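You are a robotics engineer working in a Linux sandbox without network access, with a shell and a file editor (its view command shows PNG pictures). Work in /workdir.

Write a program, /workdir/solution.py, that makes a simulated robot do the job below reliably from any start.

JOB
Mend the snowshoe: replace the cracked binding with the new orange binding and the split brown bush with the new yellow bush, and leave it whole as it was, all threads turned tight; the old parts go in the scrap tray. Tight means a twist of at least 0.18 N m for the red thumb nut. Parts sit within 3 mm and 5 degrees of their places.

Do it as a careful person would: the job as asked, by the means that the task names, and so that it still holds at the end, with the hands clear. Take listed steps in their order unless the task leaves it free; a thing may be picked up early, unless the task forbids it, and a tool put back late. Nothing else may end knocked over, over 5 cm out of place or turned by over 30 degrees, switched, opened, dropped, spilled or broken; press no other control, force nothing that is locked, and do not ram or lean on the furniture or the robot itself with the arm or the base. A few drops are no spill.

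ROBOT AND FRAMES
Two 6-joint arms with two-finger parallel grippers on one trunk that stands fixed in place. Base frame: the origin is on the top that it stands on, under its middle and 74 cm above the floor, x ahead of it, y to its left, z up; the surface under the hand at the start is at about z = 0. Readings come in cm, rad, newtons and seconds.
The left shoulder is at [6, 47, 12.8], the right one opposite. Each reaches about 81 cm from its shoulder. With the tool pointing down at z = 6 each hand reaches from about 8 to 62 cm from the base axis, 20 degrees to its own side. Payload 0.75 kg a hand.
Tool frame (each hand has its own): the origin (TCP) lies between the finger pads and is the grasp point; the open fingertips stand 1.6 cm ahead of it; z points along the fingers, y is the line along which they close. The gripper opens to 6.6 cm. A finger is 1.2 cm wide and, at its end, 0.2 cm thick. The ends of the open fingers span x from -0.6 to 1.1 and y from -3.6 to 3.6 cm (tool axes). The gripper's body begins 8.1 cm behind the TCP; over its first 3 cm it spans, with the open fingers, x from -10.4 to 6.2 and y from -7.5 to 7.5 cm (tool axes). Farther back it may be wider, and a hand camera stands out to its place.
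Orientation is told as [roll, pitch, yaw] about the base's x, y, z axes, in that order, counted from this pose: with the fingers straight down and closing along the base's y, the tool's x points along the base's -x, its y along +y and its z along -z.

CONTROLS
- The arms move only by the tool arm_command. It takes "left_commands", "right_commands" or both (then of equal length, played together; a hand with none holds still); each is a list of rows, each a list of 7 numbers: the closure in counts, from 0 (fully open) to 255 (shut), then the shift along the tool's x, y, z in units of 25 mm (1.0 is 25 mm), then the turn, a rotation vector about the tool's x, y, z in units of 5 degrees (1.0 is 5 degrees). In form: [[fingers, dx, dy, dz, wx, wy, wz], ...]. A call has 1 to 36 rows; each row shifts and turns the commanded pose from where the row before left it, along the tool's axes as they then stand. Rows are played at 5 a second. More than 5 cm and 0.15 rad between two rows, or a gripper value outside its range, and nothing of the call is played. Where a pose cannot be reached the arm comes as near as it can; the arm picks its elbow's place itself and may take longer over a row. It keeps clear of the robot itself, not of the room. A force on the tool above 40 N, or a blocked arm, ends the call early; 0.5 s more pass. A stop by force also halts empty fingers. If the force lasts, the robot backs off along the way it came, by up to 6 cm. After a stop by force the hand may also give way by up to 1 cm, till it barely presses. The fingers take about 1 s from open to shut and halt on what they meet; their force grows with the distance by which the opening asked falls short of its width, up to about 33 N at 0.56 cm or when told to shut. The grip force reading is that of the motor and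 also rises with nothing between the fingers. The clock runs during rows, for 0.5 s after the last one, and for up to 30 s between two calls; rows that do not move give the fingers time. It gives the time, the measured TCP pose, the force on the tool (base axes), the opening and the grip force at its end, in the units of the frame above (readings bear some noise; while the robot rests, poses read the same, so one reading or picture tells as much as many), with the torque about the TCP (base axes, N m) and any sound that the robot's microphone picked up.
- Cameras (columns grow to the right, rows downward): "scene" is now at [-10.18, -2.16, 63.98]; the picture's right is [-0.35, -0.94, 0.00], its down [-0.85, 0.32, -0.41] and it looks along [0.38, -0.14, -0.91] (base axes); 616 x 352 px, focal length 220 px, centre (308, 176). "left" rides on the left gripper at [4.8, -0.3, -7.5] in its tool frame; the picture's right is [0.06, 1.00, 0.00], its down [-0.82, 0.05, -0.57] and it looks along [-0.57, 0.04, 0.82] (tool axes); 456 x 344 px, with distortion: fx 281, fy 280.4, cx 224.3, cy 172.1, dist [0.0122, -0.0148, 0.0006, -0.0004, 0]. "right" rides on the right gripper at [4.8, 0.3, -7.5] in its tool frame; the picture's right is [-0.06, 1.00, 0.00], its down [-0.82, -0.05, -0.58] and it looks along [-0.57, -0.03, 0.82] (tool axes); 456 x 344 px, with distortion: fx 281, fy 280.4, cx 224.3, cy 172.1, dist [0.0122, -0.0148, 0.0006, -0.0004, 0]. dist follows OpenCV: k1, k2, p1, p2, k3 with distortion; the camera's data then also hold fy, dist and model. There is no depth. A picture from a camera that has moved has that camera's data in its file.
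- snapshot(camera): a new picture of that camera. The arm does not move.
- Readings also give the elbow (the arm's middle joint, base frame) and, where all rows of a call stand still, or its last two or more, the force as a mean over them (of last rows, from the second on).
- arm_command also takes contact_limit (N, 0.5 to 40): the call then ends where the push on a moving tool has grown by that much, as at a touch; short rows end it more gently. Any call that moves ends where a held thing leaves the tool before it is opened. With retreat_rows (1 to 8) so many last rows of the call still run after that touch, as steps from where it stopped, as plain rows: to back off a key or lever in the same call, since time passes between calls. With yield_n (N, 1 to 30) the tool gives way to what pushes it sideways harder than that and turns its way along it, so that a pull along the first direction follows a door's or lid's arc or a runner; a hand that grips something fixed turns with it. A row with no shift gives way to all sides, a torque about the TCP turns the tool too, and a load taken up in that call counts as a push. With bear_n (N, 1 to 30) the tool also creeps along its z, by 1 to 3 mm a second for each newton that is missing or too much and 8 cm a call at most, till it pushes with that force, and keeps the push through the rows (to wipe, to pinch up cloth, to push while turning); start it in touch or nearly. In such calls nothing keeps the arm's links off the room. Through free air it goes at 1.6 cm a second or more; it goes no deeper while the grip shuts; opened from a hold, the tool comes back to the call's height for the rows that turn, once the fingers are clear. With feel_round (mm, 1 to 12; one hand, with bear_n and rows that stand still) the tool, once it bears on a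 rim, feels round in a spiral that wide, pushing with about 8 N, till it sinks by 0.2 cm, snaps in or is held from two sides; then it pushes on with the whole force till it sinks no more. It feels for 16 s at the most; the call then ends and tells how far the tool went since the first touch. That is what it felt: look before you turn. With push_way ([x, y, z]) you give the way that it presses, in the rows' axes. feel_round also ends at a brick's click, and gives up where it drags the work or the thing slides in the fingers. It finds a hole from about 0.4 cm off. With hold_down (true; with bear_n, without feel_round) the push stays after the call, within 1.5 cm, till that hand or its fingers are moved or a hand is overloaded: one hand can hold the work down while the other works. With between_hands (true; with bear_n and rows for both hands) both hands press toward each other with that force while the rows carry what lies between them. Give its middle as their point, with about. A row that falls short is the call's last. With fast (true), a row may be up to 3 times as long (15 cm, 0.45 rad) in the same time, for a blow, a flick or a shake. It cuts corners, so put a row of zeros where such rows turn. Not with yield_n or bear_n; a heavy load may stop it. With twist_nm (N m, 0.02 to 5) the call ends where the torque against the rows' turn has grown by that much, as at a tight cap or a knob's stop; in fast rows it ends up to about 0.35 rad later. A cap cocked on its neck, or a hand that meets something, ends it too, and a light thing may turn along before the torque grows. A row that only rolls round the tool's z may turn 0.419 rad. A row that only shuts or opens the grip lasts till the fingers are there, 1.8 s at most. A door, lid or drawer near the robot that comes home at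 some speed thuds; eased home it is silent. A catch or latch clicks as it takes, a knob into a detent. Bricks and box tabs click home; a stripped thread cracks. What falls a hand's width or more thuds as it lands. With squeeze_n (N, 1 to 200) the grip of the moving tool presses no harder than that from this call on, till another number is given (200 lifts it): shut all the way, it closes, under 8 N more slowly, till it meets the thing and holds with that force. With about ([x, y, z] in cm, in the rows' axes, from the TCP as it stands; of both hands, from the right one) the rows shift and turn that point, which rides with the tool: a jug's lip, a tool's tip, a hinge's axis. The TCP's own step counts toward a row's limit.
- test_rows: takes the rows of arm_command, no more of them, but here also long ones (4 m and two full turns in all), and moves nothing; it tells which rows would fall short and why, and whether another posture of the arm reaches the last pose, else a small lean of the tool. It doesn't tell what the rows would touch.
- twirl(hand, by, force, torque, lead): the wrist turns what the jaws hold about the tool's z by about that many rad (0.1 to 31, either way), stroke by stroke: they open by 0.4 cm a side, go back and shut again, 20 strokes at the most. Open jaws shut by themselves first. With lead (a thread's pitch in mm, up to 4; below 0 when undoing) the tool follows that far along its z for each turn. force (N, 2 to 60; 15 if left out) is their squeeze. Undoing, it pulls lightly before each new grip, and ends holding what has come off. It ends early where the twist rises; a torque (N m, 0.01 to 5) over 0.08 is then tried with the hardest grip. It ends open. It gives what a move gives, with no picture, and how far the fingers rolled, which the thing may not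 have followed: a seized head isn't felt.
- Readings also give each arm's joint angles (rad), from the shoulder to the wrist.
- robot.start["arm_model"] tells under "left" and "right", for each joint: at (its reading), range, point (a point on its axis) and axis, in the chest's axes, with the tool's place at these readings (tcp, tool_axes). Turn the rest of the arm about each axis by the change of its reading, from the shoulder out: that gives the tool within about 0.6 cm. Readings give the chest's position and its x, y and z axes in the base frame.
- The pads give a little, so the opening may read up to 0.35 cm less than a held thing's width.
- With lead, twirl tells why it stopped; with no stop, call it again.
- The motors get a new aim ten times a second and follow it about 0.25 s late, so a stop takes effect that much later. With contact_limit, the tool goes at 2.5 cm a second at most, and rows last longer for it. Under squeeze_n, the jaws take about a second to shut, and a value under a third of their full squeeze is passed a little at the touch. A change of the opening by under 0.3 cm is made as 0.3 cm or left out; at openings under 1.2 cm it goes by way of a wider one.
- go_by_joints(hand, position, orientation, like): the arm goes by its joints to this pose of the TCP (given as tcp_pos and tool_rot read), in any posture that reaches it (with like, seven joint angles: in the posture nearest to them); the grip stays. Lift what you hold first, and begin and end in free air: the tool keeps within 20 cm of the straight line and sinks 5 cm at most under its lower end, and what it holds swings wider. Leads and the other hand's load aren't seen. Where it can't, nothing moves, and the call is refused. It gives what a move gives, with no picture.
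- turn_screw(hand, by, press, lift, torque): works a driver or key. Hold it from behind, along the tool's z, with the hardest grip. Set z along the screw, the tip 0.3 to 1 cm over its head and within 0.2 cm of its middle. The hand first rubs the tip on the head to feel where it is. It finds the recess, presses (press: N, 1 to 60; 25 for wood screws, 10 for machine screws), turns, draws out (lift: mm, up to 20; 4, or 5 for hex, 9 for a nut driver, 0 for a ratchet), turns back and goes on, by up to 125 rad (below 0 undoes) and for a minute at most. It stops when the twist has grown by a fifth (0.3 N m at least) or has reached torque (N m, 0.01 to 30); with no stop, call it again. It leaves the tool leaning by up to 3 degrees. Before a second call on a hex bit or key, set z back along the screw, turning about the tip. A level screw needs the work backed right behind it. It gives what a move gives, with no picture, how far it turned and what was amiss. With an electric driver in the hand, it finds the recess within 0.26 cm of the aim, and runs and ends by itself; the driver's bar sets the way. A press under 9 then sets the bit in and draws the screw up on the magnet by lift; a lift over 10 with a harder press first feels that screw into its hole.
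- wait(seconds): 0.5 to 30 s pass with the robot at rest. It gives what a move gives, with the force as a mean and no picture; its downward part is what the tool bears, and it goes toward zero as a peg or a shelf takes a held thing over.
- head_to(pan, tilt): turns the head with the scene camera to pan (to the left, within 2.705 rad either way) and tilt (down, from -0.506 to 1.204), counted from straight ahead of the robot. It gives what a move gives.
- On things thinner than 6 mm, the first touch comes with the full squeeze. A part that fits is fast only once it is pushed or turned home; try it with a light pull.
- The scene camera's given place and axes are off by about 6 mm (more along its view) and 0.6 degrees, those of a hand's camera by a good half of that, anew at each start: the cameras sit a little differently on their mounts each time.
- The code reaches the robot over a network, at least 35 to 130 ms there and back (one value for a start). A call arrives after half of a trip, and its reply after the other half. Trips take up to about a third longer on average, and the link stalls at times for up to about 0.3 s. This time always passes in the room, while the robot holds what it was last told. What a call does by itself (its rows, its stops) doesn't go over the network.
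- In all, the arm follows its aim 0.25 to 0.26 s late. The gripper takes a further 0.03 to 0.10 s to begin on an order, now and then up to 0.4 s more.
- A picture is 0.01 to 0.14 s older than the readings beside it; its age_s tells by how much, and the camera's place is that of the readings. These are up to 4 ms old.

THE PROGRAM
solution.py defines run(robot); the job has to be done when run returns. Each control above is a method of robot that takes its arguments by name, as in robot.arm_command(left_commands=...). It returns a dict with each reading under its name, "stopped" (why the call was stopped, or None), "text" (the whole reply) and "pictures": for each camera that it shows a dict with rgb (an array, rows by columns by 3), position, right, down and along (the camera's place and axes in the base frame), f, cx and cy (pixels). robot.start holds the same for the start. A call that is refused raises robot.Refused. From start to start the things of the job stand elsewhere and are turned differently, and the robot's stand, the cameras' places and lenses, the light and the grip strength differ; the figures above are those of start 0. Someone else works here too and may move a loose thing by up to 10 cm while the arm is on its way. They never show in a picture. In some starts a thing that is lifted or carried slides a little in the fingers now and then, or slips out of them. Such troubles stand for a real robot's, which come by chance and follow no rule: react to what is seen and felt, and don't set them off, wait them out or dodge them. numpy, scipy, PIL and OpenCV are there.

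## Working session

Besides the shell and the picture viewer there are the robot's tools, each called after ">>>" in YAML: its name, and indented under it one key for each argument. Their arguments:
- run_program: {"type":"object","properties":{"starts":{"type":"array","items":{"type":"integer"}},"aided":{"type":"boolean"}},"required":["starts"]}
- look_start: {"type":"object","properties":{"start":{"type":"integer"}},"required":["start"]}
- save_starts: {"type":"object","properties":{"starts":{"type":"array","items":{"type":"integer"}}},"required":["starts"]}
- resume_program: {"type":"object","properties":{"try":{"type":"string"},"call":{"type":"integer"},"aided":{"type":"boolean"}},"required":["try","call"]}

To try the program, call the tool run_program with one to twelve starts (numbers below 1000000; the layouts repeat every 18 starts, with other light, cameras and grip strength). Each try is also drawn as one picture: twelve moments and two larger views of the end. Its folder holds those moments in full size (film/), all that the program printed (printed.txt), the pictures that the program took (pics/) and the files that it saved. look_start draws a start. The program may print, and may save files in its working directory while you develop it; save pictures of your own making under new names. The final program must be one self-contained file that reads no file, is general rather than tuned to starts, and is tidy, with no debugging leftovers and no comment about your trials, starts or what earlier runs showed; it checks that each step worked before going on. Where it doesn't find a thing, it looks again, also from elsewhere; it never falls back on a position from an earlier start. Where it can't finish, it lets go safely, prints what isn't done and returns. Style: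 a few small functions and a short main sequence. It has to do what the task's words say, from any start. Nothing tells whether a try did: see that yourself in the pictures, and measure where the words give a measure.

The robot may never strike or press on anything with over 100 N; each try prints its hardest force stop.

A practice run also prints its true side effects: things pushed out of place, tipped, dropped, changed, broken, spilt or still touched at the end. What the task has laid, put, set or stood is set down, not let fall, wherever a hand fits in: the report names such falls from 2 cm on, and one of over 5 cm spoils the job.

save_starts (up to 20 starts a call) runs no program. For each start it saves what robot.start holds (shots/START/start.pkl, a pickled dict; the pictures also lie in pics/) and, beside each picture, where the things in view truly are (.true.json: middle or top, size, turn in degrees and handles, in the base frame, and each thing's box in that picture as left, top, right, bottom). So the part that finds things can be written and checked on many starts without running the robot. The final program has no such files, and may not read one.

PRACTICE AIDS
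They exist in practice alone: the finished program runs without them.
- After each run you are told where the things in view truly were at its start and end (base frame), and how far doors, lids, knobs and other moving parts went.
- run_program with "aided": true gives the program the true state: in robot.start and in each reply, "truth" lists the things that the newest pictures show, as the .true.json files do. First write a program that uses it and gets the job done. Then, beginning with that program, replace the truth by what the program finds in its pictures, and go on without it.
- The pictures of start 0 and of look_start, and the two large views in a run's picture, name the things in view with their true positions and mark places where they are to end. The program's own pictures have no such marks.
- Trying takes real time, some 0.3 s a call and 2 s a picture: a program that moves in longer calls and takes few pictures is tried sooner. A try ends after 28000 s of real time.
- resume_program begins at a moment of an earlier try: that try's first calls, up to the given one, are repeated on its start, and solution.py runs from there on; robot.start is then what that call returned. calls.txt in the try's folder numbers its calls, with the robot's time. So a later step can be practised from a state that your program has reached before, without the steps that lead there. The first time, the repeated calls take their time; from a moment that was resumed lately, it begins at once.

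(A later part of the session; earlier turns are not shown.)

>>> run_program:
  starts: [206,218,222,223,224,225,226,227,228,229,230,231]
  aided: true

```text
start 206: the program ran to its end; ended at 1172 s after 651 calls; force stops 0; side effects: none; picture: runs/037_start206/film.png
truly, at the start (base frame, cm): orange binding middle [28.2, -47.7, 2.7], turned -71.0 degrees; yellow bush middle [37.8, -14.5, 3.1], turned -90.0 degrees; new yellow bush middle [13.8, -14.8, 0.6], turned 54.0 degrees; red thumb nut middle [37.8, -14.5, 4.4], turned -90.0 degrees; red thumb nut middle [26.2, -14.5, 4.4], turned -90.0 degrees; cracked binding middle [32.0, -11.0, 4.7], turned -90.0 degrees; scrap tray top [31.8, 30.1, 0.4], turned -97.0 degrees; blue snowshoe middle [32.0, -9.9, 2.5], turned -90.0 degrees; snowshoe leaflet middle [62.0, -6.9, 13.3], turned -86.0 degrees; scrap tray middle [31.8, 30.1, 1.8], turned -97.0 degrees
truly, at the end (base frame, cm): orange binding middle [32.2, -11.6, 4.7], turned -90.0 degrees; red thumb nut middle [38.0, -15.2, 4.4], turned 155.0 degrees; red thumb nut middle [26.4, -15.1, 4.4], turned 147.0 degrees; cracked binding middle [32.0, 30.1, 3.1], turned 172.0 degrees; split brown bush middle [36.2, 23.2, 1.0], turned 173.0 degrees; scrap tray top [31.8, 30.1, 0.4], turned -97.0 degrees; scrap tray middle [31.8, 30.1, 1.8], turned -97.0 degrees; blue snowshoe middle [32.3, -10.5, 2.5], turned -90.0 degrees
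done 647 1164.6 0@0 1@65 2@200 3@263 4@305 5@339 6@398 7@641

start 218: the program ran to its end; ended at 1065 s after 594 calls; force stops 0; side effects: none; picture: runs/037_start218/film.png
truly, at the start (base frame, cm): orange binding middle [26.5, -58.2, 2.7], turned -52.0 degrees; yellow bush middle [42.8, -19.5, 3.1], turned -90.0 degrees; new yellow bush middle [22.4, -24.6, 0.6], turned -171.0 degrees; red thumb nut middle [42.8, -19.5, 4.4], turned -90.0 degrees; red thumb nut middle [31.2, -19.5, 4.4], turned -90.0 degrees; cracked binding middle [37.0, -16.0, 4.7], turned -90.0 degrees; split brown bush middle [31.2, -19.5, 3.1], turned -90.0 degrees; scrap tray top [31.0, 22.2, 0.4], turned -83.0 degrees; scrap tray middle [31.0, 22.2, 1.8], turned -83.0 degrees; blue snowshoe middle [37.0, -14.9, 2.5], turned -90.0 degrees; snowshoe leaflet middle [63.5, -15.1, 13.3], turned -95.0 degrees
truly, at the end (base frame, cm): orange binding middle [38.3, -16.2, 4.7], turned -88.0 degrees; yellow bush middle [44.2, -19.6, 3.1], turned -88.0 degrees; red thumb nut middle [44.1, -19.6, 4.4], turned -173.0 degrees; red thumb nut middle [32.5, -20.0, 4.4], turned 164.0 degrees; cracked binding middle [31.0, 22.3, 3.1], turned -173.0 degrees; split brown bush middle [37.0, 16.7, 1.0], turned -174.0 degrees; scrap tray top [31.0, 22.2, 0.4], turned -83.0 degrees; scrap tray middle [31.0, 22.2, 1.8], turned -83.0 degrees; blue snowshoe middle [38.1, -15.1, 2.5], turned -88.0 degrees
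Trying again: the cracked binding is not under the hand.
done 590 1057.9 0@0 1@39 2@168 3@232 4@284 5@317 6@373 7@584

start 222: the program ran to its end; ended at 1252 s after 703 calls; force stops 1, the hardest at 294 N; side effects: none; picture: runs/037_start222/film.png
truly, at the start (base frame, cm): orange binding middle [40.2, -52.9, 2.7], turned 40.0 degrees; yellow bush middle [42.8, -19.5, 3.1], turned -90.0 degrees; new yellow bush middle [11.0, -30.5, 0.6], turned -154.0 degrees; red thumb nut middle [42.8, -19.5, 4.4], turned -90.0 degrees; red thumb nut middle [31.2, -19.5, 4.4], turned -90.0 degrees; cracked binding middle [37.0, -16.0, 4.7], turned -90.0 degrees; scrap tray top [33.6, 22.6, 0.4], turned -94.0 degrees; scrap tray middle [33.6, 22.6, 1.8], turned -94.0 degrees; blue snowshoe middle [37.0, -14.9, 2.5], turned -90.0 degrees
truly, at the end (base frame, cm): orange binding middle [36.9, -17.7, 4.7], turned -90.0 degrees; yellow bush middle [48.7, -20.7, 0.6], turned 82.0 degrees; red thumb nut middle [42.6, -21.2, 4.4], turned 95.0 degrees; red thumb nut middle [31.0, -21.3, 4.4], turned 164.0 degrees; cracked binding middle [33.7, 22.6, 3.1], turned 175.0 degrees; split brown bush middle [38.6, 16.2, 1.0], turned 176.0 degrees; scrap tray top [33.6, 22.5, 0.4], turned -94.0 degrees; scrap tray middle [33.6, 22.5, 1.8], turned -94.0 degrees; blue snowshoe middle [36.8, -16.6, 2.5], turned -89.0 degrees
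Trying again: the nut is not between the fingers.
done 699 1245.1 0@0 1@39 2@170 3@236 4@279 5@314 6@371 7@693

start 223: the program ran to its end; ended at 1148 s after 653 calls; force stops 0; side effects: none; picture: runs/037_start223/film.png
truly, at the start (base frame, cm): orange binding middle [40.0, -33.0, 2.7], turned 41.0 degrees; new yellow bush middle [14.4, -13.7, 0.6], turned -123.0 degrees; red thumb nut middle [42.8, 0.5, 4.4], turned -90.0 degrees; red thumb nut middle [31.2, 0.5, 4.4], turned -90.0 degrees; cracked binding middle [37.0, 4.0, 4.7], turned -90.0 degrees; split brown bush middle [31.2, 0.5, 3.1], turned -90.0 degrees; scrap tray top [33.2, 39.0, 0.4], turned -89.0 degrees; blue snowshoe middle [37.0, 5.1, 2.5], turned -90.0 degrees; scrap tray middle [33.2, 39.0, 1.8], turned -89.0 degrees; snowshoe leaflet middle [66.9, 2.9, 13.3], turned -94.0 degrees
truly, at the end (base frame, cm): orange binding middle [36.8, 3.3, 4.7], turned -91.0 degrees; yellow bush middle [42.6, -0.3, 3.1], turned -91.0 degrees; new yellow bush middle [31.1, -0.2, 3.1], turned -120.0 degrees; red thumb nut middle [42.6, -0.4, 4.4], turned 140.0 degrees; red thumb nut middle [31.0, -0.2, 4.4], turned 141.0 degrees; cracked binding middle [33.5, 38.9, 3.1], turned -180.0 degrees; split brown bush middle [39.2, 33.0, 1.0], turned -177.0 degrees; scrap tray top [33.2, 38.9, 0.4], turned -89.0 degrees; scrap tray middle [33.2, 38.9, 1.8], turned -89.0 degrees
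done 649 1143.4 0@0 1@39 2@208 3@275 4@319 5@353 6@411 7@622

start 224: the program ran to its end; ended at 1053 s after 585 calls; force stops 0; side effects: none; picture: runs/037_start224/film.png
truly, at the start (base frame, cm): orange binding middle [28.2, -47.7, 2.7], turned -71.0 degrees; yellow bush middle [37.8, -14.5, 3.1], turned -90.0 degrees; new yellow bush middle [13.8, -14.8, 0.6], turned 54.0 degrees; red thumb nut middle [37.8, -14.5, 4.4], turned -90.0 degrees; red thumb nut middle [26.2, -14.5, 4.4], turned -90.0 degrees; cracked binding middle [32.0, -11.0, 4.7], turned -90.0 degrees; scrap tray top [31.8, 30.1, 0.4], turned -97.0 degrees; scrap tray middle [31.8, 30.1, 1.8], turned -97.0 degrees; blue snowshoe middle [32.0, -9.9, 2.5], turned -90.0 degrees
truly, at the end (base frame, cm): orange binding middle [32.5, -11.7, 4.7], turned -90.0 degrees; red thumb nut middle [38.4, -15.1, 4.4], turned 157.0 degrees; red thumb nut middle [26.8, -15.3, 4.4], turned 136.0 degrees; cracked binding middle [32.0, 30.0, 3.1], turned 172.0 degrees; split brown bush middle [36.4, 23.3, 1.0], turned 173.0 degrees; scrap tray top [31.8, 30.1, 0.4], turned -97.0 degrees; scrap tray middle [31.8, 30.1, 1.8], turned -97.0 degrees; blue snowshoe middle [32.5, -10.5, 2.5], turned -89.0 degrees
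done 581 1045.6 0@0 1@41 2@178 3@243 4@284 5@317 6@374 7@575

start 225: the program ran to its end; ended at 1090 s after 587 calls; force stops 0; side effects: none; picture: runs/037_start225/film.png
truly, at the start (base frame, cm): orange binding middle [31.1, -46.6, 2.7], turned 175.0 degrees; yellow bush middle [37.8, -14.5, 3.1], turned -90.0 degrees; new yellow bush middle [17.4, -23.7, 0.6], turned -115.0 degrees; red thumb nut middle [37.8, -14.5, 4.4], turned -90.0 degrees; red thumb nut middle [26.2, -14.5, 4.4], turned -90.0 degrees; cracked binding middle [32.0, -11.0, 4.7], turned -90.0 degrees; split brown bush middle [26.2, -14.5, 3.1], turned -90.0 degrees; scrap tray top [35.1, 28.9, 0.4], turned -88.0 degrees; blue snowshoe middle [32.0, -9.9, 2.5], turned -90.0 degrees; scrap tray middle [35.1, 28.9, 1.8], turned -88.0 degrees; snowshoe leaflet middle [64.2, -1.7, 13.3], turned -88.0 degrees
truly, at the end (base frame, cm): orange binding middle [32.4, -11.8, 4.7], turned -90.0 degrees; red thumb nut middle [38.1, -15.5, 4.4], turned 143.0 degrees; red thumb nut middle [26.5, -15.4, 4.4], turned 139.0 degrees; cracked binding middle [35.2, 29.2, 3.1], turned -179.0 degrees; split brown bush middle [40.7, 22.8, 1.0], turned -179.0 degrees; scrap tray top [35.1, 28.9, 0.4], turned -88.0 degrees; scrap tray middle [35.1, 28.9, 1.8], turned -88.0 degrees; blue snowshoe middle [32.3, -10.8, 2.5], turned -90.0 degrees
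done 583 1082.6 0@0 1@39 2@170 3@234 4@275 5@309 6@365 7@577

start 226: the program ran to its end; ended at 1252 s after 702 calls; force stops 0; side effects: none; picture: runs/037_start226/film.png
truly, at the start (base frame, cm): orange binding middle [23.2, -31.9, 2.7], turned -169.0 degrees; yellow bush middle [42.8, 0.5, 3.1], turned -90.0 degrees; new yellow bush middle [16.5, -11.8, 0.6], turned -88.0 degrees; red thumb nut middle [42.8, 0.5, 4.4], turned -90.0 degrees; red thumb nut middle [31.2, 0.5, 4.4], turned -90.0 degrees; cracked binding middle [37.0, 4.0, 4.7], turned -90.0 degrees; split brown bush middle [31.2, 0.5, 3.1], turned -90.0 degrees; scrap tray top [35.6, 43.1, 0.4], turned -94.0 degrees; blue snowshoe middle [37.0, 5.1, 2.5], turned -90.0 degrees; scrap tray middle [35.6, 43.1, 1.8], turned -94.0 degrees; snowshoe leaflet middle [65.7, 0.4, 13.3], turned -100.0 degrees
truly, at the end (base frame, cm): orange binding middle [37.3, 3.5, 4.7], turned -90.0 degrees; yellow bush middle [43.0, -0.1, 3.1], turned -114.0 degrees; new yellow bush middle [31.4, 0.0, 3.1], turned -68.0 degrees; red thumb nut middle [43.0, -0.1, 4.4], turned -172.0 degrees; red thumb nut middle [31.4, -0.1, 4.4], turned 159.0 degrees; cracked binding middle [35.6, 43.2, 3.1], turned 177.0 degrees; split brown bush middle [40.7, 37.1, 1.0], turned 177.0 degrees; scrap tray top [35.6, 43.1, 0.4], turned -94.0 degrees; scrap tray middle [35.6, 43.1, 1.8], turned -94.0 degrees
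Trying again: the cracked binding slipped out.
Trying again: the new bush sits askew in the fingers.
done 698 1247.0 0@0 1@39 2@190 3@253 4@312 5@345 6@451 7@673

start 227: the program ran to its end; ended at 1074 s after 583 calls; force stops 0; side effects: none; picture: runs/037_start227/film.png
truly, at the start (base frame, cm): orange binding middle [52.1, -43.8, 2.7], turned 5.0 degrees; yellow bush middle [42.8, -14.5, 3.1], turned -90.0 degrees; new yellow bush middle [21.3, -20.2, 0.6], turned 171.0 degrees; red thumb nut middle [42.8, -14.5, 4.4], turned -90.0 degrees; red thumb nut middle [31.2, -14.5, 4.4], turned -90.0 degrees; cracked binding middle [37.0, -11.0, 4.7], turned -90.0 degrees; split brown bush middle [31.2, -14.5, 3.1], turned -90.0 degrees; scrap tray top [37.4, 26.4, 0.4], turned -87.0 degrees; blue snowshoe middle [37.0, -9.9, 2.5], turned -90.0 degrees; scrap tray middle [37.4, 26.4, 1.8], turned -87.0 degrees; snowshoe leaflet middle [66.3, -4.8, 13.3], turned -87.0 degrees
truly, at the end (base frame, cm): orange binding middle [37.4, -11.5, 4.7], turned -89.0 degrees; red thumb nut middle [43.3, -14.9, 4.4], turned 139.0 degrees; red thumb nut middle [31.7, -15.0, 4.4], turned 160.0 degrees; cracked binding middle [37.6, 26.5, 3.1], turned -177.0 degrees; split brown bush middle [43.3, 20.8, 1.0], turned -177.0 degrees; scrap tray top [37.4, 26.4, 0.4], turned -87.0 degrees; scrap tray middle [37.4, 26.4, 1.8], turned -87.0 degrees; blue snowshoe middle [37.4, -10.3, 2.5], turned -90.0 degrees
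done 579 1066.3 0@0 1@43 2@177 3@240 4@282 5@315 6@372 7@573

start 228: the program ran to its end; ended at 1066 s after 583 calls; force stops 0; side effects: none; picture: runs/037_start228/film.png
truly, at the start (base frame, cm): orange binding middle [57.1, -48.0, 2.7], turned 61.0 degrees; yellow bush middle [42.8, -14.5, 3.1], turned -90.0 degrees; new yellow bush middle [23.5, -12.6, 0.6], turned 52.0 degrees; red thumb nut middle [42.8, -14.5, 4.4], turned -90.0 degrees; red thumb nut middle [31.2, -14.5, 4.4], turned -90.0 degrees; cracked binding middle [37.0, -11.0, 4.7], turned -90.0 degrees; split brown bush middle [31.2, -14.5, 3.1], turned -90.0 degrees; scrap tray top [34.5, 27.8, 0.4], turned -87.0 degrees; blue snowshoe middle [37.0, -9.9, 2.5], turned -90.0 degrees; scrap tray middle [34.5, 27.8, 1.8], turned -87.0 degrees; snowshoe leaflet middle [68.0, 1.9, 13.3], turned -91.0 degrees
truly, at the end (base frame, cm): orange binding middle [37.8, -11.4, 4.7], turned -88.0 degrees; red thumb nut middle [43.6, -14.8, 4.4], turned 157.0 degrees; red thumb nut middle [32.0, -15.1, 4.4], turned 148.0 degrees; cracked binding middle [34.7, 27.8, 3.1], turned -177.0 degrees; split brown bush middle [40.3, 22.2, 1.0], turned -177.0 degrees; scrap tray top [34.5, 27.8, 0.4], turned -87.0 degrees; scrap tray middle [34.5, 27.8, 1.8], turned -87.0 degrees; blue snowshoe middle [37.7, -10.3, 2.5], turned -89.0 degrees
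Trying again: the cracked binding is not under the hand.
done 579 1058.1 0@0 1@39 2@171 3@234 4@287 5@320 6@378 7@573

start 229: the program ran to its end; ended at 1067 s after 597 calls; force stops 0; side effects: none; picture: runs/037_start229/film.png
truly, at the start (base frame, cm): orange binding middle [54.0, -44.9, 2.7], turned 4.0 degrees; new yellow bush middle [18.3, -35.0, 0.6], turned 121.0 degrees; red thumb nut middle [42.8, -14.5, 4.4], turned -90.0 degrees; red thumb nut middle [31.2, -14.5, 4.4], turned -90.0 degrees; cracked binding middle [37.0, -11.0, 4.7], turned -90.0 degrees; scrap tray top [42.2, 29.0, 0.4], turned -71.0 degrees; scrap tray middle [42.2, 29.0, 1.8], turned -71.0 degrees; blue snowshoe middle [37.0, -9.9, 2.5], turned -90.0 degrees; snowshoe leaflet middle [68.7, -10.3, 13.3], turned -88.0 degrees
truly, at the end (base frame, cm): orange binding middle [37.9, -11.5, 4.7], turned -89.0 degrees; red thumb nut middle [43.8, -14.9, 4.4], turned 170.0 degrees; red thumb nut middle [32.3, -15.2, 4.4], turned 153.0 degrees; cracked binding middle [42.4, 29.0, 3.1], turned -161.0 degrees; split brown bush middle [49.4, 25.0, 1.0], turned -162.0 degrees; scrap tray top [42.3, 29.0, 0.4], turned -71.0 degrees; scrap tray middle [42.3, 29.0, 1.8], turned -71.0 degrees; blue snowshoe middle [37.9, -10.5, 2.5], turned -89.0 degrees
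Trying again: the nut is not under the hand.
done 593 1059.6 0@0 1@41 2@171 3@236 4@276 5@310 6@366 7@587

start 230: the program ran to its end; ended at 1831 s after 1016 calls; force stops 2, the hardest at 40 N; side effects: none; picture: runs/037_start230/film.png
truly, at the start (base frame, cm): orange binding middle [25.6, -32.2, 2.7], turned -5.0 degrees; new yellow bush middle [19.4, -2.8, 0.6], turned 76.0 degrees; red thumb nut middle [42.8, 0.5, 4.4], turned -90.0 degrees; red thumb nut middle [31.2, 0.5, 4.4], turned -90.0 degrees; cracked binding middle [37.0, 4.0, 4.7], turned -90.0 degrees; split brown bush middle [31.2, 0.5, 3.1], turned -90.0 degrees; scrap tray top [39.3, 44.1, 0.4], turned -102.0 degrees; blue snowshoe middle [37.0, 5.1, 2.5], turned -90.0 degrees; snowshoe leaflet middle [62.4, 6.0, 13.3], turned -92.0 degrees; scrap tray middle [39.3, 44.1, 1.8], turned -102.0 degrees
truly, at the end (base frame, cm): orange binding middle [42.7, 3.7, 4.7], turned -43.0 degrees; yellow bush middle [39.1, -2.3, 1.0], turned -133.0 degrees; red thumb nut middle [49.2, 5.7, 4.4], turned -69.0 degrees; red thumb nut middle [41.3, -2.9, 4.4], turned 179.0 degrees; cracked binding middle [39.6, 44.2, 3.1], turned 168.0 degrees; split brown bush middle [43.6, 37.4, 1.0], turned 168.0 degrees; scrap tray top [39.3, 44.1, 0.4], turned -102.0 degrees; scrap tray middle [39.3, 44.1, 1.8], turned -102.0 degrees
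Trying again: the nut is not between the fingers.
Trying again: the jaws did not shut on the orange binding.
Trying again: the nut is not under the hand.
Trying again: the nut is not under the hand.
Trying again: the nut is not under the hand.
Trying again: the nut is not under the hand.
Trying again: the nut is not under the hand.
Trying again: the nut is not under the hand.
Trying again: the nut is not between the fingers.
Trying again: the nut slipped from the fingers.
done 1012 1826.2 0@0 1@39 2@195 3@260 4@303 5@337 6@393 7@987

start 231: the program ran to its end; ended at 1135 s after 609 calls; force stops 0; side effects: none; picture: runs/037_start231/film.png
truly, at the start (base frame, cm): orange binding middle [35.1, -42.3, 2.7], turned 159.0 degrees; yellow bush middle [42.8, -9.5, 3.1], turned -90.0 degrees; new yellow bush middle [14.5, -18.9, 0.6], turned -56.0 degrees; red thumb nut middle [42.8, -9.5, 4.4], turned -90.0 degrees; red thumb nut middle [31.2, -9.5, 4.4], turned -90.0 degrees; cracked binding middle [37.0, -6.0, 4.7], turned -90.0 degrees; split brown bush middle [31.2, -9.5, 3.1], turned -90.0 degrees; scrap tray top [31.6, 29.8, 0.4], turned -90.0 degrees; blue snowshoe middle [37.0, -4.9, 2.5], turned -90.0 degrees; snowshoe leaflet middle [60.9, -10.6, 13.3], turned -90.0 degrees; scrap tray middle [31.6, 29.8, 1.8], turned -90.0 degrees
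truly, at the end (base frame, cm): orange binding middle [36.9, -6.8, 4.7], turned -92.0 degrees; red thumb nut middle [42.6, -10.4, 4.4], turned 144.0 degrees; red thumb nut middle [31.0, -10.1, 4.4], turned 142.0 degrees; cracked binding middle [31.6, 29.9, 3.1], turned -180.0 degrees; split brown bush middle [37.3, 23.8, 1.0], turned -171.0 degrees; scrap tray top [31.6, 29.8, 0.4], turned -90.0 degrees; scrap tray middle [31.6, 29.8, 1.8], turned -90.0 degrees
Trying again: the cracked binding slipped out.
done 605 1127.0 0@0 1@39 2@175 3@242 4@297 5@331 6@392 7@599
```

```bash
cd /workdir && ls && wc -l core.py vision.py job.py dev.py
```

```text
__pycache__
a.png
a1.py
a2.py
a3.py
a4.py
a5.py
a6.py
an.py
an20.py
an21.py
bias.py
build.py
cal17.pkl
cal_geo.pkl
cast.py
checktest.py
closetest.py
core.py
core_v1.py
core_v2.py
core_v3.py
core_v4.py
ct.py
cup.py
cup2.py
cup3.py
dev.py
devtools.py
e5.py
ed.py
events.py
exp.py
expo.py
f1.py
f2.py
f3.py
f4.py
f5.py
ft.py
g1.py
g2.py
g3.py
g4.py
geo.py
geo2.py
geo3.py
integ.py
job.py
job_v1.py
job_v2.py
job_v3.py
job_v4.py
last.sh
lg.sh
lv.py
montage.py
mz.py
nh.py
oc.py
oc2.py
pics
plot.py
probe.py
runs
shares.py
shoetest.py
shoetest2.py
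shoetest3.py
shots
show.py
solution.py
solution_033.py
st.py
start0
stress.py
stub.sh
summ.py
sysid.py
t1.py
t10.py
t2.py
t3.py
t4.py
t5.py
t6.py
t7.py
t8.py
t9.py
tmp.png
tq.py
tq2.py
track.py
tw.py
v
vision.py
vision_v2.py
vision_v3.py
vision_v4.py
vt.py
  182 core.py
  275 vision.py
  639 job.py
  105 dev.py
 1201 total
```

```bash
cd /workdir && cat core.py
```

```text
import numpy as np
from scipy.spatial.transform import Rotation as Rot

DOWN = np.diag([-1., 1, -1])
LINK_TO_TOOL = np.array([[0., 0, 1], [0, 1, 0], [-1, 0, 0]])
UP = np.array([0., 0, 1])
STRETCHED = .3              # the least bend of an elbow


def turn(vector):
    return Rot.from_rotvec(vector).as_matrix()


def turn_of(matrix):
    return Rot.from_matrix(matrix).as_rotvec()


def facing(yaw, pitch=0.):
    return turn(UP * yaw) @ turn([0, pitch, 0]) @ DOWN


def placed(pose):
    """Axes and origin of poses [x, y, z, tilt about x, tilt about y, yaw]."""
    return turn(pose[..., 3:] * [1, 1, 0]) @ turn(pose[..., 3:] * UP), pose[..., :3]


def pose_of(rot, origin):
    tilt = np.cross(UP, rot[:, 2])
    tilt *= np.arccos(np.clip(rot[2, 2], -1, 1)) / (np.linalg.norm(tilt) + 1e-9)
    return np.r_[origin, tilt + UP * turn_of(turn(-tilt) @ rot)]


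class Arm:
    def __init__(self, robot, side):
        self.robot, self.side = robot, side
        model = robot.start['arm_model'][side]
        chain = np.array([model['point'][i] for i in (1, 3, 5)] + [model['tcp']])
        self.shoulder = chain[0] + np.round(robot.start['chest position'], 1)
        self.links = np.linalg.norm(np.diff(chain, axis=0), axis=1)
        self.offset, self.mount = np.zeros(6), np.zeros(6)
        self.closure, self.load, self.grasp, self.other = 0, None, None, None
        self.read(robot.start)
        self.aim = self.ik(self.fk(self.q)[0] + .45 * UP, DOWN)

    def fk(self, q):
        upper = Rot.from_euler('ZY', q[..., :2]).as_matrix()
        fore = upper @ turn(q[..., 2:3] * [0, 1, 0])
        hand = fore @ Rot.from_euler('XYX', q[..., 3:]).as_matrix()
        pos = self.shoulder + sum(l * r[..., 0] for l, r in zip(self.links, (upper, fore, hand)))
        return pos, hand @ LINK_TO_TOOL

    def ik(self, pos, rot):
        a, b, c = self.links
        x, y, z = pos - c * rot[:, 2] - self.shoulder
        bend = np.arccos(np.clip((x * x + y * y + z * z - a * a - b * b) / (2 * a * b), -1, 1))
        lift = -np.arctan2(z, np.hypot(x, y)) - np.arctan2(b * np.sin(bend), a + b * np.cos(bend))
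        fore = Rot.from_euler('ZY', [np.arctan2(y, x), lift + bend]).as_matrix()
        wrist = Rot.from_matrix(fore.T @ rot @ LINK_TO_TOOL.T).as_euler('XYX')
        return np.r_[np.arctan2(y, x), lift, bend, wrist]

    def read(self, reply):
        self.reply = reply
        rot = Rot.from_euler('xyz', reply[self.side + '_tool_rot']).as_matrix() @ DOWN
        self.q = self.ik(np.array(reply[self.side + '_tcp_pos']), rot)
        self.gap = reply[self.side + '_finger_gap']

    @property
    def pose(self):
        return self.fk(self.q + self.offset)

    def joints(self, pos, rot):
        """Readings that put the tool at a pose; beyond its reach the tool leans outward."""
        pos = np.array(pos, float)
        across = np.cross(pos - self.shoulder, UP)
        for lean in np.arange(0, .8, .004):
            q = self.ik(pos, turn(across * lean / np.linalg.norm(across)) @ rot) - self.offset
            if min(q[2], q[2] + self.offset[2]) > STRETCHED:
                break
        q[5] = (q[5] + np.pi) % (2 * np.pi) - np.pi
        return q

    def lead(self, q, way):
        """How far the command has to run ahead of joints that go a way, against their friction and their load."""
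        fore = self.links[1] * np.cos(q[1] + q[2]) / 40
        whole = fore + self.links[0] * np.cos(q[1]) / 40
        return (way * np.array([2, 17 * whole, 11 * fore, 2.5, 4, 3]) - [0, 15 * whole, 3 * fore, 0, 0, 0]) / 1000

    def send(self, rows, **options):
        for i in range(0, len(rows), 36):
            batch = [[self.closure, *map(float, row)] for row in rows[i:i + 36]]
            reply = self.robot.arm_command(**{self.side + '_commands': batch}, **options)
            stopped = reply['stopped'] or 'now the measured' in reply['text']
            self.read(reply)
            self.other.read(reply)
            if stopped:
                self.other.aim = self.other.q.copy()
            if stopped or self.side + ' hand out of reach' in reply['text']:
                self.aim = self.q.copy()
                return False
        return True

    def play(self, aims, rest=1, **options):
        pos, rot = self.fk(np.array([self.aim, *aims]))
        back = rot[:-1].transpose(0, 2, 1)
        shifts = np.einsum('nij,nj->ni', back, np.diff(pos, axis=0)) / 2.5
        turns = np.degrees(turn_of(back @ rot[1:])) / 5
        self.aim = aims[-1].copy()
        return self.send([*np.round(np.c_[shifts, turns], 7), *np.zeros((rest, 6))], **options)

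    def line(self, goal, step):
        ends = self.fk(np.array([self.q, goal]) + self.offset)[0] - self.shoulder
        polar = np.c_[np.hypot(*ends.T[:2]), np.arctan2(ends[:, 1], ends[:, 0]), ends[:, 2]]
        length = np.linalg.norm(np.diff(polar, axis=0) * [1, polar[:, 0].max(), 1])
        d = goal - self.q
        swing = abs(d[5] - d[0]) + abs(d[3]) + abs(d[1] + d[2] + d[4])
        path = [self.q]
        for f in np.linspace(0, 1, int(max(length / step, swing / .125)) + 2)[1:]:
            r, angle, z = polar[0] + f * (polar[1] - polar[0])
            pos = self.shoulder + [r * np.cos(angle), r * np.sin(angle), z]
            path.append(self.joints(pos, self.fk(self.q + f * d + self.offset)[1]))

    def follow(self, path, rest=2, free=True, **options):
        """Leads the joints along a path. In free air, where they end also tells where the command truly stands."""
        way, aims = np.zeros(6), []
        moving = np.ptp(path, axis=0) > 5e-4
        for before, after in zip(path, path[1:]):
            way = np.where(moving & (abs(after - before) > 5e-5), np.sign(after - before), way)
            aims += [np.where(way, q + self.lead(q, way), self.aim) for q in ([after] if aims else [before, after])]
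        done = self.play(aims, rest, **options)
        if done and free:
            self.aim += .6 * abs(way) * (self.q - path[-1])
        return done

    def move(self, pos, rot, step=3., **options):
        """In a stretched arm the joints' friction reads as a force that stops it, so it goes on while it gains ground."""
        while True:
            to_go = np.linalg.norm(self.pose[0] - pos)
            done = self.follow(self.line(self.joints(pos, rot), step), **options)
            if done or self.q[2] > 2 * STRETCHED or np.linalg.norm(self.pose[0] - pos) > to_go - .2:
                return done

    def settle(self, pos, rot, step=.4, **options):
        """Moves to a pose, and again where it lands a little off it."""
        for _ in range(3):
            self.move(pos, rot, step, **options)
            if self.is_at(pos) or self.pose[0][2] > pos[2] + .8:
                break

    def is_at(self, pos):
        return np.linalg.norm((self.pose[0] - pos) / [.12, .12, .25]) < 1

    def press(self, depth):
        """Aims under what the hand rests on; it pushes with some 20 N for each cm."""
        pos, rot = self.pose
        self.move(pos - depth * UP, rot, .4, free=False, rest=0)

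    def relax(self):
        """Takes the strain off the joints, so that the hand neither presses nor creeps."""
        self.play([self.q + self.lead(self.q, 0)], 0)

    def roll(self, to, pace=.41, rest=1, **options):
        n = int(abs(to - self.aim[5]) / pace) + 1
        return self.play(np.linspace(self.aim, np.r_[self.aim[:5], to], n + 1)[1:], rest, **options)

    def jaws(self, closure, squeeze=200):
        self.closure = closure
        self.send(np.zeros((1, 6)), squeeze_n=squeeze)

    def hold(self, thing):
        (pos, rot), (axes, origin) = self.pose, placed(thing.pose)
        self.load, self.grasp = thing, (rot.T @ axes, (origin - pos) @ rot)

    def load_pose(self):
        pos, rot = self.pose
        return pose_of(rot @ self.grasp[0], pos + rot @ self.grasp[1])

    def hand_for(self, pose):
        """The hand's pose that brings the held thing to a pose."""
        axes, origin = placed(pose)
        rot = axes @ self.grasp[0].T
        return origin - rot @ self.grasp[1], rot
```

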